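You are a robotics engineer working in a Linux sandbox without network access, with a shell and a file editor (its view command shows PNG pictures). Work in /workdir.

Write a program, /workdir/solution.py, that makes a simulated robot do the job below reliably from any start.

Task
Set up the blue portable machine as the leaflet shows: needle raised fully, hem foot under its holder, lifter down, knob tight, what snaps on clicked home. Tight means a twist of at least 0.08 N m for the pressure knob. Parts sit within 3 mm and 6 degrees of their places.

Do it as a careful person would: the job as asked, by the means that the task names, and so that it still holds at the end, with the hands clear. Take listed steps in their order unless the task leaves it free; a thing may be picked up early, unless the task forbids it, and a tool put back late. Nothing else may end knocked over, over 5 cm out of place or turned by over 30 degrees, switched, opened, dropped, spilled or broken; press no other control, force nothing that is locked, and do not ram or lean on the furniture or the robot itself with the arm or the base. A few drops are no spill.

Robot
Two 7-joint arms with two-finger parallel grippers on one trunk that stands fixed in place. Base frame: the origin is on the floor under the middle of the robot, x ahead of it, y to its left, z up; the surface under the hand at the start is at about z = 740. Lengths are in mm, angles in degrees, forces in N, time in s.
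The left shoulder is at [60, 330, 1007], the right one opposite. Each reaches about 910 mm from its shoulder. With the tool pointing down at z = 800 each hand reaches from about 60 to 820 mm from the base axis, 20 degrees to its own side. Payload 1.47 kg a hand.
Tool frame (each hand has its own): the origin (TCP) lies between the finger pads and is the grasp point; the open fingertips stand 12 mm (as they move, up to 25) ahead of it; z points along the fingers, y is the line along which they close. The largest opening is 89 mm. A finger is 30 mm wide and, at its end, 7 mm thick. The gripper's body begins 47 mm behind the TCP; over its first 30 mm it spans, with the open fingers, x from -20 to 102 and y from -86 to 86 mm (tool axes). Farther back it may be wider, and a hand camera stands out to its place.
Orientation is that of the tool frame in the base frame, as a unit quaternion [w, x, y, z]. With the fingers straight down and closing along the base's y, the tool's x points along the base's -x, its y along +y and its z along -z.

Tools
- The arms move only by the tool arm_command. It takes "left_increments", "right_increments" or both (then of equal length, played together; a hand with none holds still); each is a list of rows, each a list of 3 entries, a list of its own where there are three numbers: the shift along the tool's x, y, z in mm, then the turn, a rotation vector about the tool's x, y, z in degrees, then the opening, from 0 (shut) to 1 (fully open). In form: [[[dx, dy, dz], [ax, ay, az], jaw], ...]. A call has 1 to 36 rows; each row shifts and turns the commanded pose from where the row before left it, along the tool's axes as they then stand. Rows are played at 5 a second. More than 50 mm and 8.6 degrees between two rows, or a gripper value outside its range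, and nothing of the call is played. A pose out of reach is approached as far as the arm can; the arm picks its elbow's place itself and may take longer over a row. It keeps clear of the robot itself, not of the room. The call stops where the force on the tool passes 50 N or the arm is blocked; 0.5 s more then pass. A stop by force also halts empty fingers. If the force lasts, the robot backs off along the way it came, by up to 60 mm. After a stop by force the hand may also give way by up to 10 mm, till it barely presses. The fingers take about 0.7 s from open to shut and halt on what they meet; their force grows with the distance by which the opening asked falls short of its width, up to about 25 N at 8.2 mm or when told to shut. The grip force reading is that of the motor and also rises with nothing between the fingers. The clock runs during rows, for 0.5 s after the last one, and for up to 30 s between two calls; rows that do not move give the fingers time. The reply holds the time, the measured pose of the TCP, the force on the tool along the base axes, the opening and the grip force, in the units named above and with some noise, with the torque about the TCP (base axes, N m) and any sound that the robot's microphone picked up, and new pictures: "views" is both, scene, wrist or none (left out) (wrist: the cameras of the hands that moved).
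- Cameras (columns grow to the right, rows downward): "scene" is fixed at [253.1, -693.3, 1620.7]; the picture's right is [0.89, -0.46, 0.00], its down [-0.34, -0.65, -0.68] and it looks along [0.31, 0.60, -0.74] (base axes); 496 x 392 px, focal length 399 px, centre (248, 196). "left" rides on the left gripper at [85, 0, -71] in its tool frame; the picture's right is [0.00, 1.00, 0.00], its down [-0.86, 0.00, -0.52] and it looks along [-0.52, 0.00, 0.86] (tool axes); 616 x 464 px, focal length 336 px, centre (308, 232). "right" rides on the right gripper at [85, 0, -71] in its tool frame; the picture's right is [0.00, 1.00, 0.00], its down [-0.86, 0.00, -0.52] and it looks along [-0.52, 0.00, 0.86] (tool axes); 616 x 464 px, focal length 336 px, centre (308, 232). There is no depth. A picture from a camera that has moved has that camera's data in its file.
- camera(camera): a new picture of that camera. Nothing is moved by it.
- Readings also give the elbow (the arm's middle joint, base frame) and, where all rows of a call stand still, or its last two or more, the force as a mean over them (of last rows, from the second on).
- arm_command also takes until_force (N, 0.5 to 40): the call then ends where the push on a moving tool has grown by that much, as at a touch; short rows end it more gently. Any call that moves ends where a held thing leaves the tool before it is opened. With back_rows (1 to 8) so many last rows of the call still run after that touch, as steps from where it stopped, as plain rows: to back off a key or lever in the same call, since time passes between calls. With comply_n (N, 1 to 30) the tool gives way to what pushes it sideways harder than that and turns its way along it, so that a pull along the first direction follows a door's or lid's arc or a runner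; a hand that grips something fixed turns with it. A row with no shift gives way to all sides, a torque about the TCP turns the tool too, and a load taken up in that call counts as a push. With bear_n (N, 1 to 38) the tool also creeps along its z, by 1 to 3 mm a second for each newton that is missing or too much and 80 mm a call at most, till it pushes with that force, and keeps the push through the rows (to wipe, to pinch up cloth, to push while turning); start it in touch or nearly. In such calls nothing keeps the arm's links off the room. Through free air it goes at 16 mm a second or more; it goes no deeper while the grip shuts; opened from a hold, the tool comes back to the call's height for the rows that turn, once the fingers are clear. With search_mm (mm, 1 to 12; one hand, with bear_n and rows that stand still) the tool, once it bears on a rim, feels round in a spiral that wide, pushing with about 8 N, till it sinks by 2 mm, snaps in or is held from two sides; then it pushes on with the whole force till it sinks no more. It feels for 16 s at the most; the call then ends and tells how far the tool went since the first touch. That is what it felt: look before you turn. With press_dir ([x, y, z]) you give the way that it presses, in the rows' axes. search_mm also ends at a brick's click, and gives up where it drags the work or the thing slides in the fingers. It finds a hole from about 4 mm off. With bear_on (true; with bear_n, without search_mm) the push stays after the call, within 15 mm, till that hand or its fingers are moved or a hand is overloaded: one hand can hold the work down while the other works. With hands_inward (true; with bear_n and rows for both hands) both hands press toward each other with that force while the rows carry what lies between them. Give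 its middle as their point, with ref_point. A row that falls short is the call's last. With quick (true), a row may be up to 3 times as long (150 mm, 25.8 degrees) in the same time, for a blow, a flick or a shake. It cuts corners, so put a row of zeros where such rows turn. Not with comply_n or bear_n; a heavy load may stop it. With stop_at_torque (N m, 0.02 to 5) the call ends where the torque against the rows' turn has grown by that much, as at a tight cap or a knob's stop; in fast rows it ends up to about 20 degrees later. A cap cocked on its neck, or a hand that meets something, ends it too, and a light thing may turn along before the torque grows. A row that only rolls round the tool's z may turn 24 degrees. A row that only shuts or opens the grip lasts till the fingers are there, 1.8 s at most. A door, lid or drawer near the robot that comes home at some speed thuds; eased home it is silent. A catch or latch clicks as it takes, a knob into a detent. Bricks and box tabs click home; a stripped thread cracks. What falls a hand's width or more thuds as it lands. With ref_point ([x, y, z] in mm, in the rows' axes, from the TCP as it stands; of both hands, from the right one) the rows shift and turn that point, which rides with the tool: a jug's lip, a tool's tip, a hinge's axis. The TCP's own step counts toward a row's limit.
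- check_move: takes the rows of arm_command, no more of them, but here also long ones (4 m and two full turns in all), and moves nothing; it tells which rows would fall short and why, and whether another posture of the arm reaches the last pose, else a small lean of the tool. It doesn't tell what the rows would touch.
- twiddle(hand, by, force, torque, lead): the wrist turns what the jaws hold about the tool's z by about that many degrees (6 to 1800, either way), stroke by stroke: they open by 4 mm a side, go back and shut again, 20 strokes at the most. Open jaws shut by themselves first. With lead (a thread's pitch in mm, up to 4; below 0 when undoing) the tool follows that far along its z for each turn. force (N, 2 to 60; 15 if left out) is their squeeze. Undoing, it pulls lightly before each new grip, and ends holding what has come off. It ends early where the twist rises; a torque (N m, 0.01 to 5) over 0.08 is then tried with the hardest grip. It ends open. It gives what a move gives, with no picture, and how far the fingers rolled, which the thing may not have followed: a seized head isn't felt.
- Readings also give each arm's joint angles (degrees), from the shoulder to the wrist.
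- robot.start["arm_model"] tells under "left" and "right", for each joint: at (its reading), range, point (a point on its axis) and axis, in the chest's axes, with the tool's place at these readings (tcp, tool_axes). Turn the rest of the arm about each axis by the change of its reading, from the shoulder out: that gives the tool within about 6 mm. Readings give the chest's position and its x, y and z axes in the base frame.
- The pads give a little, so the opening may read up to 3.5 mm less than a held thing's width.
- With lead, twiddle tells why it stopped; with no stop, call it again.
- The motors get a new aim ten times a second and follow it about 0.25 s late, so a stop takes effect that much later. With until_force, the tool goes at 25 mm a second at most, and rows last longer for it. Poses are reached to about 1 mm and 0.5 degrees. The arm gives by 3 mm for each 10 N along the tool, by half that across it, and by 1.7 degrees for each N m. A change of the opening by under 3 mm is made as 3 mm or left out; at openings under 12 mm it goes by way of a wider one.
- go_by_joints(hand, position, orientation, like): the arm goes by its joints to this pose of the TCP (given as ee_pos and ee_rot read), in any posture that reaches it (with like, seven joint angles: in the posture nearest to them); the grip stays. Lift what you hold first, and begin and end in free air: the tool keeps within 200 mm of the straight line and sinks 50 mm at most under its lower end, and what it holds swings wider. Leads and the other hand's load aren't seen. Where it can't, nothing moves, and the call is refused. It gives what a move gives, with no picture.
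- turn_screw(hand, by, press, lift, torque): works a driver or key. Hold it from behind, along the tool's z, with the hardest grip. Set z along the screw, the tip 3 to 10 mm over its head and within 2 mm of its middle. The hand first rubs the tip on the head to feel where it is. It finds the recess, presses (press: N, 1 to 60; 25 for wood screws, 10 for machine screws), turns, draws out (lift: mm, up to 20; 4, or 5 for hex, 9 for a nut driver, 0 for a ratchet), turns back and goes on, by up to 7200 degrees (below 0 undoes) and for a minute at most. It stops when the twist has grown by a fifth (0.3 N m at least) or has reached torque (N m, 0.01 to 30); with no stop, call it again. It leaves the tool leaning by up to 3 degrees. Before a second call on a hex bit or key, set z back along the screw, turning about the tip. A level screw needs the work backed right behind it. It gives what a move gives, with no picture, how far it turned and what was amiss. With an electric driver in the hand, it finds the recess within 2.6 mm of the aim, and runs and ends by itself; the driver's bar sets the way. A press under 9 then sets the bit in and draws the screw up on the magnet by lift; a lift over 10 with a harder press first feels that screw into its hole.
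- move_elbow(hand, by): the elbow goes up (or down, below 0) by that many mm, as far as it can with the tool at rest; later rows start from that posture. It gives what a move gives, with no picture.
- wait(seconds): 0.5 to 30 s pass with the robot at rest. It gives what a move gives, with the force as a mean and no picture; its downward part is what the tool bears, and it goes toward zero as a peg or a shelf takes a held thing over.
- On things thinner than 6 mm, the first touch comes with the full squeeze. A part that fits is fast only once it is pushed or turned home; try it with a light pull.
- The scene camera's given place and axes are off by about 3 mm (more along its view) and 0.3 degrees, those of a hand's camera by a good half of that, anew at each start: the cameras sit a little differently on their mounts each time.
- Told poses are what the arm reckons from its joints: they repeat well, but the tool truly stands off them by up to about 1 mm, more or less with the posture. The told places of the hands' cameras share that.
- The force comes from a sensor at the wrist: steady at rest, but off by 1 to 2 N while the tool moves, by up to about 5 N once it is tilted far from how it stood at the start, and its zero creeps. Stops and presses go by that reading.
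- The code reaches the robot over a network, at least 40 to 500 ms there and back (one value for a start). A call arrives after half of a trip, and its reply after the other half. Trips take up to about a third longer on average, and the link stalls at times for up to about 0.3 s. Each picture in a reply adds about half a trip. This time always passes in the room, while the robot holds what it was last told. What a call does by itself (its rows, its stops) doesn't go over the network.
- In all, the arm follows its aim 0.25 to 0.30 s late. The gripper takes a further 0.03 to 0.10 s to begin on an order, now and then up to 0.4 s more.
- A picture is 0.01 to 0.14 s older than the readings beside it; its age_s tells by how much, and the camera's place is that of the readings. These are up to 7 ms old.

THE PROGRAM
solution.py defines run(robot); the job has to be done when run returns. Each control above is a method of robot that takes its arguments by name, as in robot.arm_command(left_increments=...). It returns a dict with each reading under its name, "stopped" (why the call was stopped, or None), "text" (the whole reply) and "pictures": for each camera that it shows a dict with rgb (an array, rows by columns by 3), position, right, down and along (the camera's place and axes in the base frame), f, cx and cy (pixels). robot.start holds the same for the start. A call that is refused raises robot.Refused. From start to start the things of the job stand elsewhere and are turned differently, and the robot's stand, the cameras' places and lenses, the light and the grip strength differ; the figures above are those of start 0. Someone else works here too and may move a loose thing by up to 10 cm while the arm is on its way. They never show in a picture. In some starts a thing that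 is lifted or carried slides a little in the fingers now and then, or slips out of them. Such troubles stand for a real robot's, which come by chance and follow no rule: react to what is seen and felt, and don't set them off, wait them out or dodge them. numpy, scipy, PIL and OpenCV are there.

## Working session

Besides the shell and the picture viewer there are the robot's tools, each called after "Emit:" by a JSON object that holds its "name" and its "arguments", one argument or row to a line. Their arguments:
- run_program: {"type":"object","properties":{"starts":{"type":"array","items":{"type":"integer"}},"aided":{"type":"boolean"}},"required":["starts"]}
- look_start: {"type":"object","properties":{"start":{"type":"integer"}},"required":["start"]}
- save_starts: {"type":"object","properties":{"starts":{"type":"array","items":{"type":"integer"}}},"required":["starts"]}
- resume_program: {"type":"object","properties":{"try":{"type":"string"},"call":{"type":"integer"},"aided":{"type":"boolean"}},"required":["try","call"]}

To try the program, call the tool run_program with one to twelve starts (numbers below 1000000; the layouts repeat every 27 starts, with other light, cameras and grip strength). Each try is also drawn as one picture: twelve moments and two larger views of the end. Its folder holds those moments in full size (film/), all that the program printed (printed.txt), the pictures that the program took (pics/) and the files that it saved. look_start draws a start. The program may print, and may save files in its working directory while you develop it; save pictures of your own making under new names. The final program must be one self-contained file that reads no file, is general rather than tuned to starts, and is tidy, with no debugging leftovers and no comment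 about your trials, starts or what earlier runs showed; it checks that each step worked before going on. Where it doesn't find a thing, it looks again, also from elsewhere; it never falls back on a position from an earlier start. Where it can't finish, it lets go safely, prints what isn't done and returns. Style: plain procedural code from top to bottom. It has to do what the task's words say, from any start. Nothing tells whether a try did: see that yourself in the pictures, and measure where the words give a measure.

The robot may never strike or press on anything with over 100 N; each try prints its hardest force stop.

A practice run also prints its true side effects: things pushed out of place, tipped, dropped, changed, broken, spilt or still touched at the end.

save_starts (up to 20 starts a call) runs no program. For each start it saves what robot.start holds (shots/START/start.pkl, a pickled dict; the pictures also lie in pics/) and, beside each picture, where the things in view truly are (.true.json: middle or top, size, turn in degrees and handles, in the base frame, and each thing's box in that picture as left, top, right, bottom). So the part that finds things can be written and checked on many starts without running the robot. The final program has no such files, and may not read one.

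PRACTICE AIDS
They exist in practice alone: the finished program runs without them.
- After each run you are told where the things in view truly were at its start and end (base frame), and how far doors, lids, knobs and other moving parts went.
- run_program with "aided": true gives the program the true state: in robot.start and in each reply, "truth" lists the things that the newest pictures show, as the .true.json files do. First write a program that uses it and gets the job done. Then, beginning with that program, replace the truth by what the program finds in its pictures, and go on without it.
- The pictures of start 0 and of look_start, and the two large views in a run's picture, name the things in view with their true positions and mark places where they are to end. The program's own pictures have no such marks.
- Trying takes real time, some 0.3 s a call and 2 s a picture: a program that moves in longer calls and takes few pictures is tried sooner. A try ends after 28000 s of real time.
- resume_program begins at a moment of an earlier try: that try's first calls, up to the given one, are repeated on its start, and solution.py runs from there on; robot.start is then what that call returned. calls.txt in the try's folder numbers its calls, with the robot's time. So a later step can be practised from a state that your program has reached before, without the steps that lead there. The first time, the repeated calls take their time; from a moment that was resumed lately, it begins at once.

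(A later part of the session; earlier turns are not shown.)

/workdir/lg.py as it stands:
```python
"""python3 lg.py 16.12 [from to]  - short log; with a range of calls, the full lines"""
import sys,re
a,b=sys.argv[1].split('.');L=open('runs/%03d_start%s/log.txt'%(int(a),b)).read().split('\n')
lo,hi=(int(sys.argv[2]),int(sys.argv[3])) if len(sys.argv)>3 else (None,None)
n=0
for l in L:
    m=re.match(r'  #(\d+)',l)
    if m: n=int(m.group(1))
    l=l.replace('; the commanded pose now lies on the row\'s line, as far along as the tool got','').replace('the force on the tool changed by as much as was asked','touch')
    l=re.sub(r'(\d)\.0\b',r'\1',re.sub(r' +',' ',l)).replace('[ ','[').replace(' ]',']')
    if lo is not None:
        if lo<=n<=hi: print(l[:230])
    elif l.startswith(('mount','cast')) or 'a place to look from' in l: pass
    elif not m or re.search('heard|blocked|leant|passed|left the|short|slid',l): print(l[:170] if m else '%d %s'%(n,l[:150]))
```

```bash
cd /workdir && python3 sm.py 47 2>&1 | tail -60; python3 lg.py 47.84 | tail -40
```

```text
-- 52
  bobbin case 23 t 50 | 31 the bobbin case does not stay where it was seen | 35 the bobbin case is not where it was seen
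  left felt 506 t 855 | 528 moved [0.1 0.1 -3.7 -0. -0. 0. ] 0.86
  hem foot 770 t 1238 | [0. -0.5 0. 0. 0. 2. ]
  END t 1343 | 
-- 53
  bed extension 129 t 200 | 151 moved [0.4 -0.1 -6.3 0.1 0. 0.4] 0.87 | 154 moved [0.3 0. -6.3 0.1 0.1 0.2] 0.83
  hem foot 748 t 1208 | [-1. 0.5 0. 0. 0. 0. ]
  END t 1308 | 
-- 54
  left felt 488 t 782 | 511 moved [-0.1 0. -3.5 0. -0. -0. ] 0.94
  hem foot 733 t 1118 | [-0.5 0.5 0. 0. 0. 0. ]
  END t 1192 | 
-- 55
  hem foot 711 t 1406 | [-1. 0.5 0. 0. 0. 0. ]
  END t 1516 | 
-- 56
  bed extension 147 t 239 | 168 regrip
  right spool post 453 t 845 | 474 moved [0.1 -0. 3.1 -0. 0.1 -0. ] 0.85 | 477 moved [-0.6 -0. 3.1 -0. 0.5 -0. ] 0.76
  left felt 495 t 920 | 521 moved [-0.4 0. -3.5 -0. 0. -0. ] 0.90
  hem foot 759 t 1360 | [-0.5 -0.5 0. 0. 0. 0. ]
  END t 1452 | 
-- 64
  hook cover 88 t 122 | 112 regrip
  hem foot 757 t 1105 | [-1. 0. 0. 0. 0. 0.]
  END t 1181 | 
-- 71
  hook cover 98 t 135 | 118 regrip
  hem foot 757 t 1120 | [-0.5 0.5 0. 0. 0. -2. ]
  END t 1204 | 
-- 73
  hem foot 726 t 1165 | 747 regrip | 747 stopped (left hand): the held thing left the tool | 776  heard: thud | stopped (left hand): the held thing left the tool | 776 stopped (left hand): the held thing left the tool | 800 the fingers met something on their way to the hem foot | 811 the fingers met something on their way to the hem foot | 840 regrip | 851 noroute | 871  heard: thud | stopped (left hand): the held thing left the tool | 871 stopped (left hand): the held thing left the tool | [-1.5 0. 0. 0. 0. 0. ]
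  END t 1509 | 
-- 78
  hook cover 82 t 113 | 107 the hook cover does not stay where it was seen | 111 the hook cover is not where it was seen | 111 no arm reaches the hook cover | 111 no arm reaches the hook cover | 111 no arm reaches the hook cover | 111 no arm reaches the hook cover | 111 no arm reaches the hook cover | 111 no arm reaches the hook cover | 111 Giving up: no arm reaches the hook cover. Not done: hook cover, bed extension, empty bobbin, pressure knob, le
  END t 208 | 
-- 84
  hook cover 96 t 144 | 112 no arm reaches the hook cover | 112 no arm reaches the hook cover | 112 no arm reaches the hook cover | 112 no arm reaches the hook cover | 112 no arm reaches the hook cover | 112 no arm reaches the hook cover | 112 no arm reaches the hook cover | 112 no arm reaches the hook cover | 112 Giving up: no arm reaches the hook cover. Not done: hook cover, bed extension, empty bobbin, pressure knob, le
  END t 212 | 
56 ===== fit wound bobbin call 56 t 92 cpu 22
59 begin_at the wound bobbin 0.5s ('left', 'cost 47', 'head -28 lean 52', [-32, 31, -3, 145, -66, -52, 6])
61 notice 0.9s bobbin(519,355,743|0 1.00 ) bobbin(578,344,743|0 1.00 red) knob(627,318,742|0 0.66)
61 locate bobbin [578.6 345. 744. -0. -0. 0.] 1.00 
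64 locate bobbin [579.1 344.8 744. 0. 0. -0.] 0.80 
78 begin_at the place of the wound bobbin 0.3s ('left', 'cost 46', 'head 0 lean 52', [37, 26, 0, 135, 50, -38, -18])
80 held moved [0.3 0. -0.3 -0. 0. 0.] 1.00
80 marks [-0.4 -0.1 -0.3 0.1] 0.82 M [642. 135.3 739.7] -0.10
83 held moved [0.4 -0. 0. -0. 0. -0.] 1.00
90  height 12.7
91  height 3.7
91  height 3.7
94 begin_at the place of the wound bobbin 0.1s ('left', 'cost 41', 'head 0 lean 51', [38, 26, -0, 136, 50, -39, -17])
96 inspect [-0.8 0.6 0.6 -0.1 -0.3 -0.] 1.00
96 fitted wound bobbin [-0.8 0.6 0.6 -0.1 -0.3 -0.] clicks 0
96 ===== fit hook cover call 96 t 144 cpu 25
101 notice 4.6s bobbin(520,356,745|0 1.00 ) foot(526,425,757|-7 0.77) knob(626,320,743|0 0.66)
105 notice 4.5s cap(545,-287,750|0 0.91) felt(464,-243,748|0 0.88) felt(483,-305,748|0 0.87) reel(585,-207,744|0 0.95 red) reel(603,-269,744|0 0.92 yellow
109 notice 4.5s bobbin(519,355,744|0 1.00 ) extension(520,60,738|-88 0.97) knob(627,319,743|0 0.66)
112 notice 2.8s cover(843,75,740|-51 0.72)
112 begin_at the hook cover 8.8s no arm reaches the hook cover
112 !! Trying again: no arm reaches the hook cover
112 begin_at the hook cover 8.6s no arm reaches the hook cover
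112 !! Trying again: no arm reaches the hook cover
112 begin_at the hook cover 8.3s no arm reaches the hook cover
112 !! Trying again: no arm reaches the hook cover
112 begin_at the hook cover 8.2s no arm reaches the hook cover
112 !! Trying again: no arm reaches the hook cover
112 begin_at the hook cover 9.5s no arm reaches the hook cover
112 !! Trying again: no arm reaches the hook cover
112 begin_at the hook cover 9.1s no arm reaches the hook cover
112 !! Trying again: no arm reaches the hook cover
112 begin_at the hook cover 9.2s no arm reaches the hook cover
112 !! Trying again: no arm reaches the hook cover
112 begin_at the hook cover 8.7s no arm reaches the hook cover
112 !! Trying again: no arm reaches the hook cover
112 begin_at the hook cover 8.7s no arm reaches the hook cover
112 !! Giving up: no arm reaches the hook cover. Not done: hook cover, bed extension, empty bobbin, pressure knob, left spool post, right spool post, left
113 ===== END t 212 cpu 123
113 
```

```bash
cd /workdir && cat src/j_grip.py
```

```text
# ---------------------------------------------------------------- taking things up

def corner_at(point, R, width):
    """The tool's pose, with these axes, that has the lower corners of the fingers on both sides of a point."""
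    return pose(point - R @ vec(-15, 0, tip_depth(width)), R)


def hold(width, height, lean, x=0.0, y=0.0, yaw=0, skews=(0,), cost=0):
    """A grip in a part's frame, with the fingers' lower corner at this height on both sides of (x, y).

    The jaws may come askew by the given angles, and turn the part as they shut."""
    corner = vec(-0.5 - 15 * max(0, 1 - lean / 25), 0, height)
    G = flat(x, y, 0, yaw) @ corner_at(corner, aim(0, lean), width)
    return dict(G=G, width=width, height=height, centre=vec(x, y, 0), skews=skews, cost=cost)


def too_low(P, grip, deck):
    """By how much a grip on a part at P has to be raised to keep the fingertips a millimetre over the deck or the tray."""
    return TABLE + (deck or 4 * (P[2, 3] > TABLE + 2)) + 1 - P[2, 3] - grip['height']


def grip_way(kind, P, grip, deck):
    """The poses from which a part at P is looked at, looked at again and gripped."""
    T, height = shifted(P @ grip['G'], max(0, too_low(P, grip, deck)) * Z), PARTS[kind]['size'][2]
    above = shifted(T, (height - grip['height'] + 12) * Z)
    first = view_pose(P[:3, 3] + height * Z - 20 * ahead(T), 160 + radius(kind), T[:3, :3])
    return [shifted(first, max(0, above[2, 3] + 10 - first[2, 3]) * Z), above, T]


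def grip_options(thing, hand, grip, cost):
    kind, P, options = thing['kind'], thing['T'], []
    straight = bearing(hand, P[:3, 3]) - yaw_of(P)
    for skew in straight + np.arange(-105, 106, 15) if kind in ROUND else grip['skews']:
        first, above, T = grip_way(kind, swung(P, at(P, grip['centre']), Z, skew), grip, thing['deck'])
        awkward = 0.4 * abs(skew - straight) if kind in ROUND else 3 * abs(skew)
        width = min(WIDEST, grip['width'] + 12 + (kind not in ROUND) * min(0.5 * abs(skew), 18))
        for start, gape, more in ((first, WIDEST, 0), (shifted(above, 45 * Z), WIDEST, 120), (first, max(width, 46), 140)):
            options.append(dict(hand=hand, way=[start, above, T], width=width, cost=cost + grip['cost'] + awkward + more,
                                thing=thing, grip=grip, skew=skew, gape=gape))
    return options


def holding(hand):
    held = S[hand]['held']
    if held and not held['width'] - 4.5 < S[hand]['width'] < held['width'] + 4:
        S[hand]['held'] = None
        S['lost'] = at(inv(S['machine']), here(hand)[:3, 3])
    return bool(S[hand]['held'])


def over_ground(hand, T):
    """T, where the fingertips are meant to be a millimetre over the ground, with its height put right by touching that."""
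    if feel(hand, shifted(here(hand), (T[2, 3] - 3.5 - here(hand)[2, 3]) * Z), 3, step=1.5):
        return shifted(T, (here(hand)[2, 3] + 1 - T[2, 3]) * Z)
    return T


def take(step, plan):
    """From the plan's first pose, look at the thing, grip it and lift it."""
    hand, thing, grip, kind = plan['hand'], plan['thing'], plan['grip'], step['kind']
    first, deck = look(hand), thing['deck']
    seen = [t for t in notice(first, [kind], thing['T'][:3, 3], 130, deck) if t['kind'] == kind and apart(t['T'], thing['T']) < 12]
    if not seen:
        S['things'] = [t for t in S['things'] if t is not thing]
        raise Trouble('the %s is not where it was seen' % step['name'])
    if thread_of(seen[0]) != step.get('thread', thread_of(seen[0])):
        raise Trouble('this %s has other thread' % kind)
    P = seen[0]['T'] = locate([first], kind, seen[0]['T'], deck)[0]
    if kind in ROUND:
        P = flat(*P[:3, 3], yaw_of(thing['T']))
    elif abs(wrap(yaw_of(P) - yaw_of(thing['T']))) > 12 or P[:3, 2] @ thing['T'][:3, 2] < 0.99:
        raise Trouble('the %s lies otherwise than it seemed' % step['name'])
    skew = plan['skew'] and plan['skew'] + wrap(yaw_of(thing['T']) - yaw_of(P))
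    S[hand]['jaw'] = plan['width']
    go(hand, grip_way(kind, swung(P, at(P, grip['centre']), Z, skew), grip, deck)[1], rest=2)
    second = look(hand)
    Q = locate([first, second], kind, P, deck)[0]
    if fit_part([in_the_open(second, deck)], PARTS[kind], Q, [0.1] * 6, (1.5,))[1] < 0.3:
        raise Trouble('the %s does not stay where it was seen' % step['name'])
    Q = swung(Q, at(Q, grip['centre']), Z, skew)
    T = grip_way(kind, Q, grip, deck)[2]
    G, above = inv(Q) @ T, shifted(T, (here(hand)[2, 3] - T[2, 3]) * Z)
    go(hand, above)
    if feel(hand, T, 6, step=5) and here(hand)[2, 3] > T[2, 3] + 2:
        go(hand, above)
        raise Trouble('the fingers met something on their way to the %s' % step['name'])
    settle(hand, over_ground(hand, T) if kind == 'foot' and too_low(Q, grip, deck) > -1 else T)
    if jaws(hand, 0) > 11 and kind == 'foot':
        G = shifted(G, 0.22 * (S[hand]['width'] - 11) * Y)
    S[hand]['held'] = dict(kind=kind, G=G, first=G, width=grip['width'], grip=grip, thing=seen[0], tried=False)
    if not holding(hand):
        jaws(hand, plan['width'])
        go(hand, above)
        raise Trouble('the jaws did not shut on the %s' % step['name'])
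    S['things'] = [t for t in S['things'] if t is not seen[0]]
    go(hand, above, step=5)
    go(hand, plan['way'][0] if deck else shifted(T, max(45, above[2, 3] - T[2, 3]) * Z), step=12)


def slip_of(P, Q):
    """How far a part that was gripped at P has gone ahead or aside, has sunk and has tipped when it is at Q."""
    D = inv(P) @ Q
    return vec(np.linalg.norm(D[:2, 3]), abs(D[2, 3]), np.degrees(np.arccos(min(D[2, 2], 1))))


def slid_fits(pic, shape, P, pinch, spread):
    """Fits of a held part that may have slid far from P, or tipped about the pinch; sinking straight is likeliest."""
    grid = np.array([(a, z, tilt) for tilt in range(-24, 25, 2) for a in np.arange(-6, 6.1, 0.5) for z in range(-20, 4, 2)])
    tipped = {tilt: swung(P, at(P, pinch), pic['tool'][:3, 1], tilt) for tilt in set(grid[:, 2])}
    guesses = [shifted(tipped[tilt], a * ahead(pic['tool']) + z * Z) for a, z, tilt in grid]
    edges = edges_seen(shape, P, pic)
    support = edge_support(pic, np.array([placed(G, edges) for G in guesses]), 1.2)
    tops = [np.argsort(np.abs(grid) @ doubt - support)[:n] for doubt, n in (((1, 0, 1), 3), ((0.005, 0, 1), 3), ((0.005, 0, 0.002), 8))]
    return [fit_part([pic], shape, guesses[k], spread, (3, 2, 1.5)) for k in np.unique(np.concatenate(tops))]


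def measure_held(hand, pic):
    """Find how the part truly sits in the fingers, where it may have slid or tipped; gives the picture with the part masked."""
    if not holding(hand):
        raise Trouble('the part has left the fingers')
    held = S[hand]['held']
    kind, bare = held['kind'], dict(pic, hidden=0 * pic['hidden'])
    first, last = (pic['tool'] @ inv(held[G]) for G in ('first', 'G'))
    shape = {**PARTS[kind], **PARTS[kind].get('held', {})}
    points = at(first, shape['edges'][:, :3])
    x, y, _ = at(inv(pic['tool']), points).T
    beside = np.abs(y) - S[hand]['width'] / 2
    shape['edges'] = shape['edges'][shows(pic, points) | (x > 17) | (beside < -0.7) | (beside > 36)]
    aside, roll, twist = dict(foot=(0.01, 0.4, 0.01), cover=(0.8, 1.5, 1.5), extension=(0.8, 0.4, 1.5)).get(kind, (0.8, 0.4, 0.01))
    fits = [fit_part([bare], shape, P, (1.5, aside, 0.8, roll, 0.4, twist), (5, 3, 2, 1.5)) for P in (first, last)]
    if fits[0][1] < 0.7 and kind != 'foot':
        pinch = held['grip']['centre'] + (held['grip']['height'] + 8) * Z
        fits += slid_fits(bare, shape, first, pinch, (0.4, aside, 2, roll, 0.3, twist))
    Q, share = max(fits, key=lambda fit: fit[1] - min(np.minimum(slip_of(first, fit[0]) * 0.03, 0.12).sum(), 0.27))
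    if share > 0.4:
        held['G'] = inv(Q) @ pic['tool']
    return masked(pic, pic['tool'] @ inv(held['G']), shape['boxes'])


def sunk(held):
    """How far the held part seems to have slid down since it was gripped."""
    return max(0, held['G'][2, 3] - held['first'][2, 3])


def let_go(hand, rise):
    jaws(hand, S[hand]['held']['width'] + 7)
    S[hand]['held'] = None
    lift(hand, rise, step=8)


def bare_spots(pics, reach):
    """Places in front of the machine where one of the pictures shows nothing but table within reach."""
    pics = [in_the_open(pic) for pic in pics if pic]
    disc = np.vstack([ring(r, 0)[:, :3] for r in np.arange(5, reach + 1, 8)])

    def bare(pic, points):
        seen, wood = shows(pic, points), likeness(sample(pic['tone'], project(pic, points)), 'wood')
        return seen.mean() > 0.9 and coloured(pic, points, 'wood') > 0.8 and np.mean(wood[seen] < 0.2) < 0.01

    spots = [vec(*at(S['machine'], (x, y, 0))[:2], TABLE) for x in range(-100, -260, -30) for y in range(-240, 280, 40)]
    return [p for p in spots if any(bare(pic, p + disc) for pic in pics)]


def set_down(hand, regrips=()):
    """Put the held part on the bare table, so that it can be taken with one of the regrips (hand and grip) if any are given."""
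    held = S[hand]['held']
    kind, options = held['kind'], []
    lean = np.degrees(np.arccos(-held['G'][2, 2]))

    def askew(arm, T):
        return abs(wrap(np.degrees(np.arctan2(*ahead(T)[1::-1])) - bearing(arm, T[:3, 3])))

    def test(option):
        thing = dict(kind=kind, T=option['P'], deck=0)
        plan = choose([o for arm, grip in regrips for o in grip_options(thing, arm, grip, 0)])
        return not regrips or (plan is not None and plan['cost'] < 250)

    def views():
        if not S['setbacks']:
            yield S['views']
        for y in (30, -150, 200):
            yield [measure_held(hand, look_at(at(S['machine'], (-170 - 3 * (lean - 31), y, 0)), 380, (lean,), (hand,)))]

    for pics in views():
        for spot in bare_spots(pics, radius(kind) + 22):
            for P in [flat(*spot, yaw) for yaw in range(0, 360, 20)]:
                T = P @ held['G']
                costs = [askew(arm, P @ grip['G']) * (kind not in ROUND) + 0.3 * abs(np.linalg.norm((spot - SHOULDER[arm])[:2]) - 520)
                         for arm, grip in regrips]
                if askew(hand, T) < 110 or lean < 20:
                    options.append(dict(hand=hand, way=[shifted(T, 40 * Z), T], width=held['width'] + 7, cost=1.5 * min(costs, default=0), P=P, test=test))
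        if choose(options):
            break
    plan = begin_at(options, 'a bare place on the table')
    measure_held(hand, look(hand))
    T = plan['P'] @ held['G']
    go(hand, shifted(T, 22 * Z))
    feel(hand, shifted(T, -(sunk(held) + 3) * Z), 4)
    P = here(hand) @ inv(held['G'])
    let_go(hand, PARTS[kind]['size'][2] + 15)
    S['things'].append({**held['thing'], 'deck': 0, 'T': flat(*P[:2, 3], TABLE, yaw_of(P))})


def fetch(step):
    """Take the step's part in a grip with which it can be put in place, and give the hand that has it.

    It goes by way of the table if it cannot be gripped so where it lies, or if it did not go in as it is held."""
    onward = {}
    for hand in HANDS:
        for k, grip in enumerate(step['holds']):
            plan = choose(seat_options(step, hand, grip), False)
            onward[hand, k] = 0.5 * plan['cost'] if plan else None
    final = [(hand, step['holds'][k]) for (hand, k), cost in onward.items() if cost is not None]
    if not final:
        survey(-120, 0, 250)
        raise Trouble('the way to the place of the %s is not clear' % step['name'])
    for _ in range(4):
        for hand in filter(holding, HANDS):
            held = S[hand]['held']
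            if step['topples'] or (not held['tried'] and any(hand == arm and held['grip'] is grip for arm, grip in final)):
                held['tried'] = True
                return hand
            set_down(hand, final)
        options = []
        for thing in seek(step):
            doubt = 150 * max(0, 0.8 - thing['score'])
            for (hand, k), cost in onward.items():
                options += grip_options(thing, hand, step['holds'][k], doubt + ((NEVER if step['topples'] else 400) if cost is None else cost))
            for hand in HANDS:
                for grip in step['other_holds']:
                    options += grip_options(thing, hand, grip, doubt + 400)
        take(step, begin_at(options, 'the ' + step['name']))
    raise Trouble('the %s cannot be gripped as it has to be' % step['name'])
```

```bash
cd /workdir && cat src/e_world.py src/d_move.py
```

```text
# ---------------------------------------------------------------- the machine and the room
# The machine's frame has its origin on the table under the middle of the bobbin pit, x to the back, y to the left.
# DECKS are the heights at which a loose part may lie, the table's and the machine's, with their bounds.

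BED, TOP = 62.0, 237.0
STUD, WINDER = vec(56.4, 3.5, 238.8), vec(50.5, -221, 238.5)
SOCKETS = {'left': vec(56.6, -118.5, 247), 'right': vec(56.6, -172.7, 247)}
WHEEL, LIFTER = vec(55, -285, 186), vec(64, -64, 150)
BODY = [(19, 92.5, -40, 39, 120, TOP), (19, 92.5, -256, 39, 163, TOP), (8, 92.5, -262, -173, 0, 163), (24, 86, -290, -256, 155, 217),
        (-33, 97, -262, 43, 0, BED), (-37, 101, -270, 102, 0, 12), (-17, 64, -76, -52, 145, 155), (42, 64, -8, 12, 70, 120)]
DECKS = {0: (-900, 900, -900, 900), 12: (-37, 101, 43, 102), BED: (-33, 97, -262, 100), TOP: (19, 92.5, -256, 39)}
WALLS = [(-900, 800, 552, 900, 0, 1500), (400, 800, -900, 900, 0, 1500)]
LEAFLET = pose((182, 0, 0), turn(Y, 35)), (0, 150, 118, 560, 0, 310)

TOP_LINES = np.vstack([line((x, -225, TOP), (x, 15, TOP), 40) for x in (18.8, 92.3)])
STUD_EDGES = arc(STUD, 8.8, 30)
WINDER_EDGES = arc(WINDER, 8.15, 28)
SOCKET_EDGES = {side: np.vstack([arc(p, 9, 30), arc(p, 3, 14)]) for side, p in SOCKETS.items()}
RECESS_EDGES = rectangle(-24.6, 24.6, -36.8, 36.8, BED, 2.5)
RING_EDGES = np.vstack([arc(vec(0, 0, 44.3), r, 44) for r in (20.7, 16.8)])
PLATE_EDGES = np.vstack([rectangle(26.4, 76, -32, 32, BED), rectangle(43.2, 45.2, -3.5, 3.5, BED, 1.2)]
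                        + [rectangle(33.8, 61.2, s * 4.7, s * 7.05, BED, 2) for s in (1, -1)])
RAIL_EDGES = np.vstack([line((x, 48, z), (x, 93, z), 16) for x, z in ((54.4, 11.8), (54.4, 15.5), (56.2, 18), (71.8, 18))]
                       + [line((57, 93.9, 18), (71, 93.9, 18), 6), line((-15, 101.4, 11.8), (85, 101.4, 11.8), 30)])
MARKS = np.vstack([TOP_LINES, STUD_EDGES, WINDER_EDGES, *SOCKET_EDGES.values(), RECESS_EDGES, RING_EDGES, PLATE_EDGES, RAIL_EDGES])


def obstacles(but=None):
    """The room as blocks; the table and the trays come first."""
    M = S['machine']
    if M is None:
        return [block(np.eye(4), 250, 1500, -1500, 1500, 0, 1020), block(np.eye(4), -500, 1500, 560, 900, 0, 2000)]
    blocks = [block(S['room'], -900, 800, -900, 900, -200, 0)] + [block(pose(p), -70, 70, -70, 70, 0, 10) for p in S['trays']]
    blocks += [block(S['room'], *wall) for wall in WALLS]
    studs = [(x - 9, x + 9, y - 9, y + 9, TOP, z) for (x, y, _), z in zip([STUD, WINDER, *SOCKETS.values()], (254, 256, 247, 247))]
    blocks += [block(M, *b) for b in BODY + studs] + [block(M @ LEAFLET[0], *LEAFLET[1])]
    things = [(t['kind'], t['T']) for t in S['things'] if t is not but] + [(kind, M @ T) for kind, T in S['fitted'] + S['placed']]
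    for kind, T in things:
        blocks += [block(T, *box) for box in PARTS[kind]['boxes']]
    return blocks

# ---------------------------------------------------------------- moving

def note(reply):
    for hand in HANDS:
        if hand + '_ee_pos' in reply:
            w, x, y, z = reply[hand + '_ee_rot']
            S[hand].update(T=pose(reply[hand + '_ee_pos'], Rotation.from_quat([x, y, z, w]).as_matrix()),
                           joints=np.array(reply[hand + '_joint angles'], float),
                           force=np.array(reply[hand + '_ft_force'], float),
                           torque=np.array(reply[hand + '_ft_torque'], float),
                           width=float(reply[hand + '_grip_width']))
    sounds = ' '.join(reply['text'].split('heard:')[1:])
    S['clicks'] += any(word in sounds for word in ('click', 'snap', 'pop'))
    return reply


def here(hand):
    return S[hand]['T']


def other(hand):
    return HANDS[hand == 'left']


def play(hand, rows, **options):
    """Play rows of shift and turn with the opening that the hand was last told."""
    rows = [[list(map(float, r[:3])), list(map(float, r[3:])), float(S[hand]['jaw'] / WIDEST)] for r in rows]
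    for k in range(0, len(rows), 36):
        reply = note(S['robot'].arm_command(**{hand + '_increments': rows[k:k + 36]}, **options))
        if reply['stopped']:
            break
    return reply


def glide(hand, *way, step=20.0, degrees=6.0, rest=0, **options):
    """Take the tool straight through these poses; step is the length of a row."""
    rows, last = [], here(hand)
    for T in way:
        for P in between(last, T, step, degrees):
            D, last = inv(last) @ P, P
            rows.append(np.r_[D[:3, 3], rotvec(D[:3, :3])])
    return play(hand, rows + [np.zeros(6)] * rest, **options)


def upset(hand, stopped):
    """The trouble that a stop in free air means; a posture in which the arm met something is shunned from then on."""
    if 'blocked' in stopped or 'leant on' in stopped:
        S['sore'].append(S[hand]['joints'])
    return Trouble(stopped) if 'held thing' in stopped else Moved(stopped)


def go(hand, *way, **options):
    """Glide through free air."""
    reply = glide(hand, *way, **options)
    stopped = reply['stopped'] or ('leant on' in reply['text'] and 'the arm leant on something')
    if not stopped and np.linalg.norm(here(hand)[:3, 3] - way[-1][:3, 3]) > 3:
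        stopped = glide(hand, way[-1], step=5, rest=1, until_force=6)['stopped']
    if stopped:
        raise upset(hand, stopped)


def settle(hand, T, loose=0 * X):
    """Bring the tool, which is close by, to T within a few tenths of a millimetre, unless something resists.

    Along the direction loose, and in its turn, it then need not be as exact."""
    idle = S[hand]['force']
    for _ in range(8 if loose.any() else 5):
        D = inv(here(hand)) @ T
        miss, off = np.r_[D[:3, 3], rotvec(D[:3, :3])], T[:3, 3] - here(hand)[:3, 3]
        error = np.abs(np.r_[off - 0.6 * (off @ loose) * loose, 0.5 * miss[3:]]).max()
        if not 0.35 < error < 3.5 or np.linalg.norm(S[hand]['force'] - idle) > 2.5:
            return
        play(hand, [0.6 * miss, np.zeros(6)])


def feel(hand, T, force, step=3.0):
    """Glide to T or until the push has grown by the force, and end without pushing; tells whether it has."""
    stopped = glide(hand, T, step=step, degrees=3, until_force=force)['stopped']
    if stopped and 'force on the tool' not in stopped:
        raise upset(hand, stopped)
    short = here(hand)[:3, 3] - T[:3, 3]
    if not stopped and np.linalg.norm(short) > 2:
        glide(hand, shifted(here(hand), short), step=8)
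    return bool(stopped)


def feel_round(hand):
    """Bear on a rim and feel round for the way in, then ease off."""
    down = (-Z @ here(hand)[:3, :3]).tolist()
    play(hand, [np.zeros(6)] * 6, bear_n=10, press_dir=down, search_mm=4)
    play(hand, [np.zeros(6)] * 5, bear_n=1, press_dir=down)


def lift(hand, by, step=12.0):
    go(hand, shifted(here(hand), by * Z), step=step)


def jaws(hand, width):
    S[hand]['jaw'] = min(width, WIDEST)
    play(hand, [np.zeros(6)] * 2)
    return S[hand]['width']


# ---------------------------------------------------------------- planning

def load_balls(hand):
    """What the hand holds, as balls in the tool's frame."""
    held = S[hand]['held']
    if not held:
        return []
    x, y, z = PARTS[held['kind']]['size']
    r = min(x, y, max(z / 2, 7))
    spread = [np.linspace(r - half, half - r, int(half / r + 0.9)) if half > r else [0] for half in (x, y, z / 2)]
    centres = at(inv(held['G']), [(a, b, c + z / 2) for a in spread[0] for b in spread[1] for c in spread[2]])
    return np.c_[centres, np.full(len(centres), r * 1.15)]


def clearances(hand, joints, blocks, width, load=()):
    """For rows of joint angles, the arm's balls and each one's distance from the blocks and from the other arm at rest."""
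    centres, radii = arm_balls(hand, joints, width, load)
    theirs, their_radii = arm_balls(other(hand), S[other(hand)]['rest'], WIDEST)
    away = np.linalg.norm(centres[:, :, None] - theirs[0, FINGERS::2], axis=-1) - their_radii[FINGERS::2]
    return centres, np.minimum(gaps(centres, radii, blocks), away.min(2) - radii - 30)


def hand_room(way, width, blocks, fingers):
    """The least distance of the hand from the blocks at these poses; with fingers, of those too, leaving out table and trays."""
    balls = hand_balls(width)
    centres = np.array([at(T, balls[:, :3]) for T in way])
    room = gaps(centres[:, FINGERS:], balls[FINGERS:, 3], blocks).min()
    return min(room, 3 + gaps(centres[:, :FINGERS], balls[:FINGERS, 3], blocks[1 + len(S['trays']):]).min()) if fingers else room


def way_strain(hand, joints, way, blocks):
    """For rows of joint angles at the first pose of a way, how awkward its worst point is."""
    worst = 0
    for T in [way[0]] + [P for A, B in zip(way, way[1:]) for P in between(A, B, 50, 20)]:
        joints, miss = follow(hand, joints, T)
        gap = clearances(hand, joints, blocks, 0)[1][:, -ARM:]
        tight = np.interp(gap.min(1), (0, 12, 35), (450, 35, 0)) + 8 * np.maximum(0, 35 - gap[:, -3:].min(1))
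        sore = 400 * np.any([np.abs(joints - q).max(1) < 20 for q in S['sore']], 0)
        worst = np.maximum(worst, strain(hand, joints) + NEVER * ((miss > 1.5) | (gap.min(1) < 0)) + tight + sore)
    return worst


def best_posture(hand, way, blocks):
    """The posture at the first pose from which the arm best follows the others, and how awkward that is."""
    start = postures(hand, way[0])
    if not len(start):
        return None, np.inf
    cost = strain(hand, start) + 0.04 * np.abs(start - S[hand]['joints']).sum(1)
    cost += 0.15 * max(0, -way[-1][1, 3] * np.sign(SHOULDER[hand][1]))
    cost += 3 * np.maximum(0, 10 - clearances(hand, start, blocks, 0)[1][:, -ARM:].min(1))
    keep = np.argsort(cost)[:90:2]
    cost = 0.5 * cost[keep] + way_strain(hand, start[keep], way, blocks)
    return start[keep][cost.argmin()], cost.min()


def choose(options, fingers=True):
    """The best of the options with its posture, or None if none will do.

    Each is a dict with hand, way, width and cost, and maybe a last test, the room (margin) that the hand needs,
    the thing that it reaches for, and the opening (gape) with which it looks from the first pose."""
    best, blocks = None, {}
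    queue = [(option['cost'], k, False) for k, option in enumerate(options)]
    heapq.heapify(queue)
    while queue and queue[0][0] < (best['cost'] - 15 if best else NEVER):
        cost, k, has_room = heapq.heappop(queue)
        option = options[k]
        hand, way, thing = option['hand'], option['way'], option.get('thing')
        if id(thing) not in blocks:
            blocks[id(thing)] = obstacles(thing)
        if has_room:
            joints, more = best_posture(hand, way, blocks[id(thing)])
            if cost + more < (best['cost'] if best else NEVER) and option.get('test', lambda option: True)(option):
                best = dict(option, joints=joints, cost=cost + more)
        else:
            room = hand_room(way, option['width'], blocks[id(thing)], fingers)
            room = min(room, hand_room(way[:1], option['gape'], blocks[id(thing)], True)) if 'gape' in option else room
            heapq.heappush(queue, (cost + 5 * max(0, 15 - room) + NEVER * (room < option.get('margin', 2)), k, True))
    return best


def stepping_stones(hand, joints):
    """Postures above and behind this one."""
    T, out = tool_pose(hand, joints), []
    inward = unit((SHOULDER[hand] - T[:3, 3]) * (1, 1, 0))
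    for up, back in ((40, 0), (40, 90), (90, 0), (150, 60), (260, 60), (1120 - T[2, 3], 0), (1130 - T[2, 3], 170)):
        q = joints[None]
        for P in between(T, shifted(T, up * Z + back * inward), 40, 15):
            q, miss = follow(hand, q, P)
        if miss[0] < 2:
            out.append(q[0])
    return out


def bow(hand, a, b):
    """How far a point ahead of the tool strays from a straight line when the joints go evenly from a to b."""
    arm = links(hand, np.linspace(a, b, 13))
    points = arm['p'] + 80 * arm['R'][:, :, 2]
    return np.linalg.norm(points - np.linspace(points[0], points[-1], 13), axis=1).max()


def find_route(hand, goal, barred):
    """Postures that lead to the goal with the arm clear all the way, without the barred legs; None if there are none."""
    blocks, width, load, now = obstacles(), S[hand]['width'], load_balls(hand), S[hand]['joints']
    ends, room = clearances(hand, np.array([now, goal]), blocks, width, load)

    def clear(a, b):
        if any(min(np.abs(np.r_[a, b] - leg).max(), np.abs(np.r_[b, a] - leg).max()) < 3 for leg in barred):
            return False
        joints = np.linspace(a, b, int(np.abs(b - a).max() / 2) + 3)
        if bow(hand, a, b) > 300:
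            return False
        centres, gap = clearances(hand, joints, blocks, width, load)
        need = np.min([room[k] - 3 + 0.08 * np.linalg.norm(centres - ends[k], axis=-1) for k in (0, 1)], 0)
        return bool(np.all(gap > np.minimum(need, 25)))

    if clear(now, goal):
        return [goal]
    home = S[hand]['rest']
    trees = [[now]], [[goal]]
    hints = [stepping_stones(hand, q) + [home] for q in (now, goal)]
    for n in range(2000):
        near, far = trees[n % 2], trees[1 - n % 2]
        base = near[CHANCE.integers(len(near))][-1]
        q = base + CHANCE.normal(size=7) * CHANCE.choice([2, 6, 20]) + CHANCE.uniform(0, 0.3) ** 2 * 3 * (home - base)
        q = hints[n % 2].pop(0) if hints[n % 2] else q
        path = min(near, key=lambda path: np.linalg.norm(path[-1] - q))
        if strain(hand, q[None])[0] < NEVER and clear(path[-1], q):
            near.append(path + [q])
            for rest in sorted(far, key=lambda path: np.linalg.norm(path[-1] - q))[:2]:
                if clear(q, rest[-1]):
                    stones, route = (near[-1] + rest[::-1])[::1 - 2 * (n % 2)], []
                    while len(stones) > 1:
                        stones = stones[next(k for k in range(len(stones) - 1, 0, -1) if k == 1 or clear(stones[0], stones[k])):]
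                        route.append(stones[0])
                    return route
    return None


def take_leg(hand, goal):
    """Go evenly by the joints to a posture; tells whether the arm got there.

    With a load the robot takes only ways that are nearly straight, so the leg is cut into short ones,
    and the tool is led along those that it will not take."""
    start = S[hand]['joints']
    stray, swing = (25, 45) if S[hand]['held'] else (120, 360)
    stops = np.linspace(start, goal, int(max(np.sqrt(bow(hand, start, goal) / stray), np.abs(goal - start).max() / swing)) + 2)
    for last, joints in zip(stops, stops[1:]):
        T = tool_pose(hand, joints)
        x, y, z, w = Rotation.from_matrix(T[:3, :3]).as_quat()
        try:
            reply = note(S['robot'].go_by_joints(hand=hand, position=T[:3, 3].tolist(), orientation=[w, x, y, z], like=joints.tolist()))
            if reply['stopped']:
                raise upset(hand, reply['stopped'])
        except S['robot'].Refused:
            if not S[hand]['held']:
                return False
            go(hand, *[tool_pose(hand, q) for q in np.linspace(last, joints, 4)[1:]], rest=1)
        arm, wanted = links(hand, S[hand]['joints']), links(hand, joints)
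        if np.linalg.norm(arm['elbow'] - wanted['elbow']) > 90 or np.linalg.norm(arm['p'] - wanted['p']) > 10:
            return False
    return True


def travel(hand, goal):
    """Go to a posture by a clear route; tells whether that worked."""
    barred, S[hand]['way'] = [], None
    for _ in range(4):
        route = find_route(hand, goal, barred)
        if route is None:
            break
        for joints in route:
            start = S[hand]['joints']
            if not take_leg(hand, joints):
                barred += [np.r_[start, joints], np.r_[S[hand]['joints'], joints]]
                break
        else:
            return True
    return False


def park(hand):
    if np.abs(S[hand]['joints'] - S[hand]['rest']).max() > 15 and not travel(hand, S[hand]['rest']):
        raise Trouble('the %s arm does not get back to its rest' % hand)


def ready(plan):
    """Whether the tool is at the plan's first pose, in a posture that is about as good as the planned one."""
    hand, way = plan['hand'], plan['way']
    now, planned = way_strain(hand, np.array([S[hand]['joints'], plan['joints']]), way, obstacles(plan.get('thing')))
    return np.all(np.abs(here(hand) - way[0]) < (0.05, 0.05, 0.05, 10)) and now < planned + 120


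def begin_at(options, what, fingers=True):
    """Go to the first pose of the best option that the robot will go to, and give that option.

    After setbacks the choice is left more to chance, so that the same way is not tried over and over."""
    options = [dict(o, cost=o['cost'] + CHANCE.uniform(0, 40 * min(S['setbacks'], 4))) for o in options]
    for _ in range(4):
        plan = choose(options, fingers)
        if plan is None:
            break
        hand, first = plan['hand'], plan['way'][0]
        park(other(hand))
        if plan.get('gape', WIDEST) < S[hand]['jaw']:
            jaws(hand, plan['gape'])
        if not ready(plan):
            travel(hand, plan['joints'])
        if ready(plan):
            if plan.get('gape', 0) > S[hand]['jaw']:
                jaws(hand, plan['gape'])
            S[hand]['way'] = plan['way']
            return plan
        options = [o for o in options if o['hand'] != hand or np.any(np.abs(o['way'][0] - first) > (0.2, 0.2, 0.2, 30))]
    raise Trouble('no arm reaches ' + what)


def back_out(hand):
    """Leave the last place of work by the way on which the tool came; what is stuck there is let go."""
    way, S[hand]['way'] = S[hand]['way'], None
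    if way and len(way) > 1 and np.linalg.norm(here(hand)[:3, 3] - way[0][:3, 3]) > 10:
        if not S[hand]['held'] and S[hand]['jaw'] == 0 and S[hand]['width'] > 2:
            jaws(hand, S[hand]['width'] + 10)
        if glide(hand, way[1], step=5, degrees=3, until_force=10)['stopped'] and holding(hand):
            jaws(hand, S[hand]['width'] + 7)
            S[hand]['held'] = None
            glide(hand, way[1], step=5, degrees=3, until_force=10)
        glide(hand, way[0], step=5, degrees=3, until_force=10)
```

```bash
cd /workdir && ls runs | sed 's/_start.*//' | uniq -c | tail -12; ls runs/047_start84 runs/047_start84/pics | head -60; cat dv.py; cat lg.py; for d in runs/04[0-7]_start{3,30,57,84,24,51,78,0,27,54,10,37,64,20,47,74,101}; do [ -d $d ] && (echo $d; grep -E "cover\(" $d/log.txt | head -1 | cut -c1-200; grep "begin_at the hook cover" $d/log.txt | head -2 | cut -c1-200); done
```

```text
      5 036
      6 037
      6 038
      6 039
      6 040
      4 041
     10 042
      2 043
      6 044
     10 045
     10 046
     10 047
runs/047_start84:
calls.txt
dbg_006_loc.jpg
dbg_007_loc.jpg
dbg_008_held.jpg
dbg_008_marks.jpg
dbg_009_held.jpg
dbg_010_insp.jpg
dbg_011_loc.jpg
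dbg_012_loc.jpg
dbg_013_held.jpg
dbg_013_marks.jpg
dbg_014_held.jpg
dbg_015_insp.jpg
film
film.png
log.txt
pics
printed.txt
solution.py
state_0023.pkl
state_0056.pkl
state_0096.pkl

runs/047_start84/pics:
000_left.json
000_left.png
000_right.json
000_right.png
000_scene.json
000_scene.png
005_left.json
005_left.png
010_right.json
010_right.png
013_right.json
013_right.png
018_left.json
018_left.png
023_right.json
023_right.png
028_left.json
028_left.png
032_left.json
032_left.png
036_left.json
036_left.png
053_left.json
053_left.png
056_left.json
056_left.png
069_left.json
069_left.png
075_left.json
075_left.png
079_left.json
079_left.png
098_left.json
098_left.png
101_left.json
"""offline helpers"""
import json,glob,pickle,os,sys
import numpy as np,cv2
from geo import tile
def source(names=None):
    fs=sorted(glob.glob('/workdir/src/[a-y]_*.py'))
    return ''.join(open(f).read() for f in fs)
exec(compile(source(),'src','exec'))
def raw(f):
    f=f.replace('.png','').replace('.json','')
    d=json.load(open(f+'.json'));d['rgb']=cv2.imread(f+'.png')[:,:,::-1].copy();return d
def rawn(run,n,h='*'):
    return raw(glob.glob(f'/workdir/runs/{run:03d}_*/pics/{n:03d}_{h}.png')[0])
def simple(d,x=np.zeros(6)):
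    u,s,vt=np.linalg.svd(np.array([d['right'],d['down'],d['along']]).T)
    return dict(rgb=d['rgb'],T=pose(d['position'],u@vt)@nudge(x),f=d['f'],centre=vec(d['cx']-.5,d['cy']-.5),soft=cv2.GaussianBlur(d['rgb'].astype(np.float32),(0,0),0.7),hidden=np.zeros(d['rgb'].shape[:2],np.uint8))
def show(pic,models=(),ctr=None,r=50,s=6,gain=1.2,text=None):
    if isinstance(models,np.ndarray): models=[models]
    uvs=[project(pic,m[...,:3].reshape(-1,3)) for m in models]
    if r is None:
        o=np.zeros(2);size=(int(616*s),int(464*s))
    else:
        if ctr is None: ctr=(uvs[0].max(0)+uvs[0].min(0))/2
        o=np.round(ctr)-r;size=(int(2*r*s),int(2*r*s))
    im=cv2.warpAffine(pic['rgb'][:,:,::-1],np.array([[s,0,-o[0]*s],[0,s,-o[1]*s]],float),size,flags=cv2.INTER_CUBIC)
    im=np.clip(255*(im/255.*gain)**0.8,0,255).astype(np.uint8)
    for uv,col in zip(uvs,[(0,255,0),(255,0,255),(0,255,255),(255,255,0),(0,0,255)]*9):
        for p in np.clip((uv-o)*s,-9999,9999): cv2.circle(im,(int(round(p[0]*8)),int(round(p[1]*8))),8,col,-1,cv2.LINE_AA,3)
    if text: cv2.putText(im,str(text),(3,14),0,0.5,(0,255,255),1)
    return im
np.set_printoptions(precision=2,suppress=True,linewidth=160)
def rdir(run):
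    if isinstance(run,str) and '.' in run: a,b=run.split('.'); return '/workdir/runs/%03d_start%d'%(int(a),int(b))
    return glob.glob('/workdir/runs/%03d_*'%int(run))[0]
def picfiles(run): return sorted([f for f in glob.glob(rdir(run)+'/pics/*.png') if not os.path.basename(f).startswith('000_')],key=lambda f:int(os.path.basename(f).split('_')[0]))
def printed(run): return open(rdir(run)+("/log.txt" if os.path.exists(rdir(run)+"/log.txt") else "/printed.txt")).read()
def mounts(run):
    import re
    return {h:np.array(eval(v)) for h,v in re.findall(r'mount (\w+) (\[.*\])',printed(run))}
def pic(run,k):
    """k-th picture of a run, developed as the program would"""
    import re
    f=picfiles(run)[k];h='left' if 'left' in os.path.basename(f) else 'right'
    w=[float(v) for v in re.findall(r'picture \w+ w (\S+)',printed(run))]
    p=develop(raw(f),mounts(run).get(h,np.zeros(6)),cast(run,h),w[k] if k<len(w) else 88.7);p['hand']=h;p['width']=w[k] if k<len(w) else 88.7
    return p

def truthof(run,k=None):
    """all things seen (latest) up to picture k"""
    T={}
    for f in sorted(glob.glob(rdir(run)+'/truth_*.json'),key=lambda f:int(f.split('_')[-1][:-5])):
        for t in json.load(open(f)):
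            if not any(np.allclose(t['centre'],u['centre'],atol=2) for u in T.get(t['name'],[])): T.setdefault(t['name'],[]).append(t)
    return T
def machine_truth(run):
    import re
    return flat(*eval(re.search(r'machine (\[.*\])',printed(run)).group(1)))

import functools
@functools.lru_cache(None)
def cast(run,h):
    import re
    m=re.search(r'cast %s (\[.*\])'%h,printed(run))
    if m: return np.array(eval(m.group(1)))
    f=[f for f in picfiles(run) if h in os.path.basename(f)][0]
    return colour_cast(develop(raw(f),np.zeros(6),np.zeros(3),88.7))
NAMES={'bobbin case':'case','wound bobbin':'bobbin','unwound bobbin':'bobbin','pressure knob':'knob','spool post':'post','spool felt':'felt','cotton reel':'reel','spool cap':'cap','rolled hem foot':'foot','hook cover':'cover','bed extension':'extension'}
"""python3 lg.py 16.12 [from to]  - short log; with a range of calls, the full lines"""
import sys,re
a,b=sys.argv[1].split('.');L=open('runs/%03d_start%s/log.txt'%(int(a),b)).read().split('\n')
lo,hi=(int(sys.argv[2]),int(sys.argv[3])) if len(sys.argv)>3 else (None,None)
n=0
for l in L:
    m=re.match(r'  #(\d+)',l)
    if m: n=int(m.group(1))
    l=l.replace('; the commanded pose now lies on the row\'s line, as far along as the tool got','').replace('the force on the tool changed by as much as was asked','touch')
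    l=re.sub(r'(\d)\.0\b',r'\1',re.sub(r' +',' ',l)).replace('[ ','[').replace(' ]',']')
    if lo is not None:
        if lo<=n<=hi: print(l[:230])
    elif l.startswith(('mount','cast')) or 'a place to look from' in l: pass
    elif not m or re.search('heard|blocked|leant|passed|left the|short|slid',l): print(l[:170] if m else '%d %s'%(n,l[:150]))
runs/044_start3
notice 3.6s cover(843,73,744|-51 0.74)
begin_at the hook cover 10.8s ('left', 'cost 959', 'head -72 lean 50', [-23.0, 88.0, 76.0, 49.0, -34.0, 52.0, -67.0])
begin_at the hook cover 11.1s ('left', 'cost 871', 'head -71 lean 56', [-21.0, 79.0, 54.0, 53.0, 4.0, 46.0, -86.0])
runs/042_start30
notice 3.6s cover(845,75,743|-51 0.73)
begin_at the hook cover 9.6s ('left', 'cost 893', 'head -71 lean 50', [-19.0, 78.0, 56.0, 51.0, -8.0, 48.0, -75.0])
begin_at the hook cover 8.4s ('left', 'cost 893', 'head -73 lean 57', [-21.0, 81.0, 56.0, 50.0, 2.0, 48.0, -86.0])
runs/044_start30
notice 3.2s cover(845,75,743|-51 0.74)
begin_at the hook cover 23.7s ('left', 'cost 725', 'head -72 lean 61', [-22.0, 80.0, 53.0, 54.0, 13.0, 46.0, -94.0])
begin_at the hook cover 0.1s ('left', 'cost 30', 'head 39 lean 51', [72.0, 28.0, -0.0, 113.0, -50.0, 73.0, 142.0])
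runs/045_start57
notice 3.0s cover(844,74,742|-51 0.71) post(807,356,747|0 0.45)
begin_at the hook cover 11.5s ('left', 'cost 882', 'head -72 lean 56', [-19.0, 76.0, 47.0, 54.0, 14.0, 46.0, -90.0])
begin_at the hook cover 0.1s ('left', 'cost 28', 'head 40 lean 51', [71.0, 28.0, 0.0, 113.0, -50.0, 73.0, 142.0])
runs/047_start84
notice 2.8s cover(843,75,740|-51 0.72)
begin_at the hook cover 8.8s no arm reaches the hook cover
begin_at the hook cover 8.6s no arm reaches the hook cover
runs/042_start24
notice 3.2s cover(851,73,743|-135 0.71)
begin_at the hook cover 3.1s ('left', 'cost 551', 'head -45 lean 51', [-1.0, 50.0, 20.0, 84.0, 72.0, 15.0, -106.0])
begin_at the hook cover 0.5s ('right', 'cost 45', 'head -39 lean 51', [66.0, 47.0, 1.0, 81.0, -51.0, 78.0, 130.0])
runs/044_start24
notice 3.2s cover(851,73,744|-135 0.70)
begin_at the hook cover 2.4s ('left', 'cost 540', 'head -45 lean 52', [6.0, 48.0, 11.0, 83.0, 81.0, 19.0, -110.0])
begin_at the hook cover 2.9s ('left', 'cost 587', 'head -36 lean 60', [18.0, 47.0, -5.0, 88.0, 123.0, 25.0, -134.0])
runs/045_start51
notice 2.9s cover(852,71,743|-135 0.72)
begin_at the hook cover 2.6s ('left', 'cost 542', 'head -45 lean 52', [2.0, 49.0, 15.0, 84.0, 79.0, 17.0, -110.0])
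begin_at the hook cover 2.0s ('left', 'cost 551', 'head -36 lean 60', [17.0, 47.0, -4.0, 88.0, 123.0, 24.0, -134.0])
runs/047_start78
notice 3.1s cover(851,72,744|-135 0.76)
begin_at the hook cover 2.6s ('left', 'cost 530', 'head -45 lean 52', [9.0, 48.0, 5.0, 83.0, 84.0, 22.0, -110.0])
begin_at the hook cover 2.1s ('left', 'cost 553', 'head -36 lean 60', [17.0, 47.0, -3.0, 88.0, 121.0, 24.0, -133.0])
runs/047_start54
notice 2.7s cover(851,68,743|-65 0.74)
begin_at the hook cover 0.5s ('left', 'cost 103', 'head -65 lean 51', [3.0, 59.0, 3.0, 63.0, 61.0, 47.0, -102.0])
runs/040_start10
notice 6.9s bobbin(547,241,745|0 0.99 ) extension(428,-96,740|-87 0.86) cover(826,81,741|22 0.79) case(548,312,742|0 0.76) felt(568,-378,750|0 0.71) felt(586,-315,749|0 0.66) knob(601,230,744|0 0.64)
runs/041_start10
notice 6.4s bobbin(547,241,744|0 0.99 ) extension(427,-96,740|-87 0.86) case(548,314,740|0 0.82) cover(825,81,741|22 0.79) felt(568,-378,750|0 0.71) felt(585,-315,749|0 0.66) knob(600,231,743|0 0.66)
begin_at the hook cover 1.7s ('left', 'cost 558', 'head -54 lean 38', [-7.0, 51.0, 25.0, 81.0, 20.0, 25.0, -66.0])
begin_at the hook cover 0.2s ('right', 'cost 44', 'head -40 lean 51', [66.0, 38.0, 5.0, 97.0, -52.0, 77.0, 138.0])
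runs/045_start37
notice 7.2s bobbin(548,240,742|0 1.00 ) cover(827,79,742|22 0.87) case(549,311,742|0 0.87) extension(429,-98,739|-87 0.83) felt(569,-380,750|0 0.80) felt(587,-318,749|0 0.73) knob(602,230,743|0 0.68)
begin_at the hook cover 3.2s ('left', 'cost 542', 'head -49 lean 38', [-8.0, 50.0, 27.0, 84.0, 14.0, 20.0, -57.0])
begin_at the hook cover 0.2s ('right', 'cost 44', 'head -40 lean 51', [66.0, 38.0, 4.0, 97.0, -52.0, 77.0, 137.0])
runs/047_start64
notice 6.9s bobbin(547,244,744|0 1.00 ) extension(427,-94,738|-87 0.87) case(548,316,742|0 0.85) cover(826,84,741|23 0.80) felt(569,-374,750|0 0.78) felt(586,-312,749|0 0.69) knob(600,234,744|0 0.65)
begin_at the hook cover 3.1s ('left', 'cost 545', 'head -48 lean 37', [-9.0, 50.0, 29.0, 86.0, 6.0, 19.0, -50.0])
begin_at the hook cover 0.2s ('right', 'cost 44', 'head -39 lean 52', [64.0, 38.0, 7.0, 97.0, -53.0, 78.0, 138.0])
runs/042_start20
notice 7.3s bobbin(554,344,744|0 1.00 ) bobbin(494,350,744|0 0.99 ) extension(427,99,739|-56 0.95) post(782,-260,747|0 0.88) reel(734,-298,746|0 0.84 yellow) cap(677,-323,746|0 0.81) case(570,414,741|
begin_at the hook cover 7.3s no arm reaches the hook cover
begin_at the hook cover 6.9s no arm reaches the hook cover
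runs/043_start20
notice 7.3s bobbin(554,343,744|0 0.99 ) bobbin(494,350,744|0 0.99 ) extension(427,100,737|-56 0.96) post(783,-261,746|0 0.89) reel(734,-298,746|0 0.86 yellow) cap(677,-323,747|0 0.82) case(571,414,741
begin_at the hook cover 51.5s ('left', 'cost 860', 'head -73 lean 52', [-19.0, 78.0, 62.0, 62.0, -14.0, 38.0, -70.0])
begin_at the hook cover 10.8s ('left', 'cost 773', 'head -79 lean 59', [-28.0, 70.0, 49.0, 70.0, 20.0, 47.0, -102.0])
runs/044_start20
notice 7.4s bobbin(554,344,743|0 1.00 ) bobbin(494,350,744|0 0.99 ) extension(428,99,740|-56 0.97) post(782,-261,747|0 0.88) reel(734,-299,745|0 0.85 yellow) cap(677,-323,746|0 0.81) case(570,415,741|
begin_at the hook cover 42.5s ('left', 'cost 888', 'head -77 lean 62', [-11.0, 70.0, 38.0, 60.0, 36.0, 45.0, -102.0])
begin_at the hook cover 0.2s ('left', 'cost 466', 'head -89 lean 50', [-14.0, 26.0, 0.0, 104.0, 51.0, 74.0, -130.0])
runs/043_start47
notice 7.3s bobbin(555,342,744|0 1.00 red) bobbin(496,348,743|0 0.99 ) extension(429,97,739|-56 0.97) post(784,-264,746|0 0.91) reel(736,-301,745|0 0.88 yellow) cap(678,-325,747|0 0.78) case(572,411,7
begin_at the hook cover 59.4s ('left', 'cost 838', 'head -67 lean 54', [-24.0, 81.0, 67.0, 70.0, -27.0, 29.0, -59.0])
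begin_at the hook cover 51.0s ('left', 'cost 846', 'head -67 lean 51', [-25.0, 91.0, 81.0, 65.0, -51.0, 38.0, -47.0])
runs/044_start47
notice 7.4s bobbin(555,342,744|0 1.00 red) bobbin(496,348,743|0 0.99 ) extension(429,98,739|-56 0.95) reel(735,-301,744|0 0.91 yellow) post(784,-264,746|0 0.91) case(572,412,741|0 0.83) cap(678,-325,7
begin_at the hook cover 33.3s ('left', 'cost 777', 'head -79 lean 61', [-29.0, 70.0, 51.0, 76.0, 24.0, 41.0, -107.0])
begin_at the hook cover 0.8s ('left', 'cost 64', 'head 80 lean 51', [53.0, 39.0, 2.0, 117.0, 143.0, -71.0, -17.0])
runs/044_start74
notice 7.4s bobbin(554,343,744|0 1.00 ) bobbin(494,349,744|0 0.99 ) extension(426,100,735|-56 0.98) reel(736,-299,745|0 0.91 yellow) cap(678,-325,746|0 0.79) felt(596,-296,749|0 0.74) case(570,414,741
begin_at the hook cover 32.1s ('left', 'cost 749', 'head -80 lean 63', [-10.0, 58.0, 16.0, 75.0, 64.0, 55.0, -126.0])
begin_at the hook cover 0.7s ('left', 'cost 50', 'head 59 lean 51', [64.0, 34.0, 6.0, 128.0, 135.0, -67.0, -13.0])
runs/045_start101
notice 6.8s bobbin(556,342,744|0 1.00 ) bobbin(496,348,744|0 0.99 ) extension(428,99,736|-56 0.97) reel(736,-301,745|0 0.90 yellow) post(785,-263,746|0 0.88) cap(679,-325,747|0 0.80) case(573,411,742|
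begin_at the hook cover 17.7s ('left', 'cost 744', 'head -80 lean 61', [-29.0, 69.0, 51.0, 76.0, 22.0, 41.0, -106.0])
begin_at the hook cover 0.8s ('left', 'cost 48', 'head 59 lean 51', [64.0, 35.0, 6.0, 127.0, 135.0, -67.0, -13.0])
```

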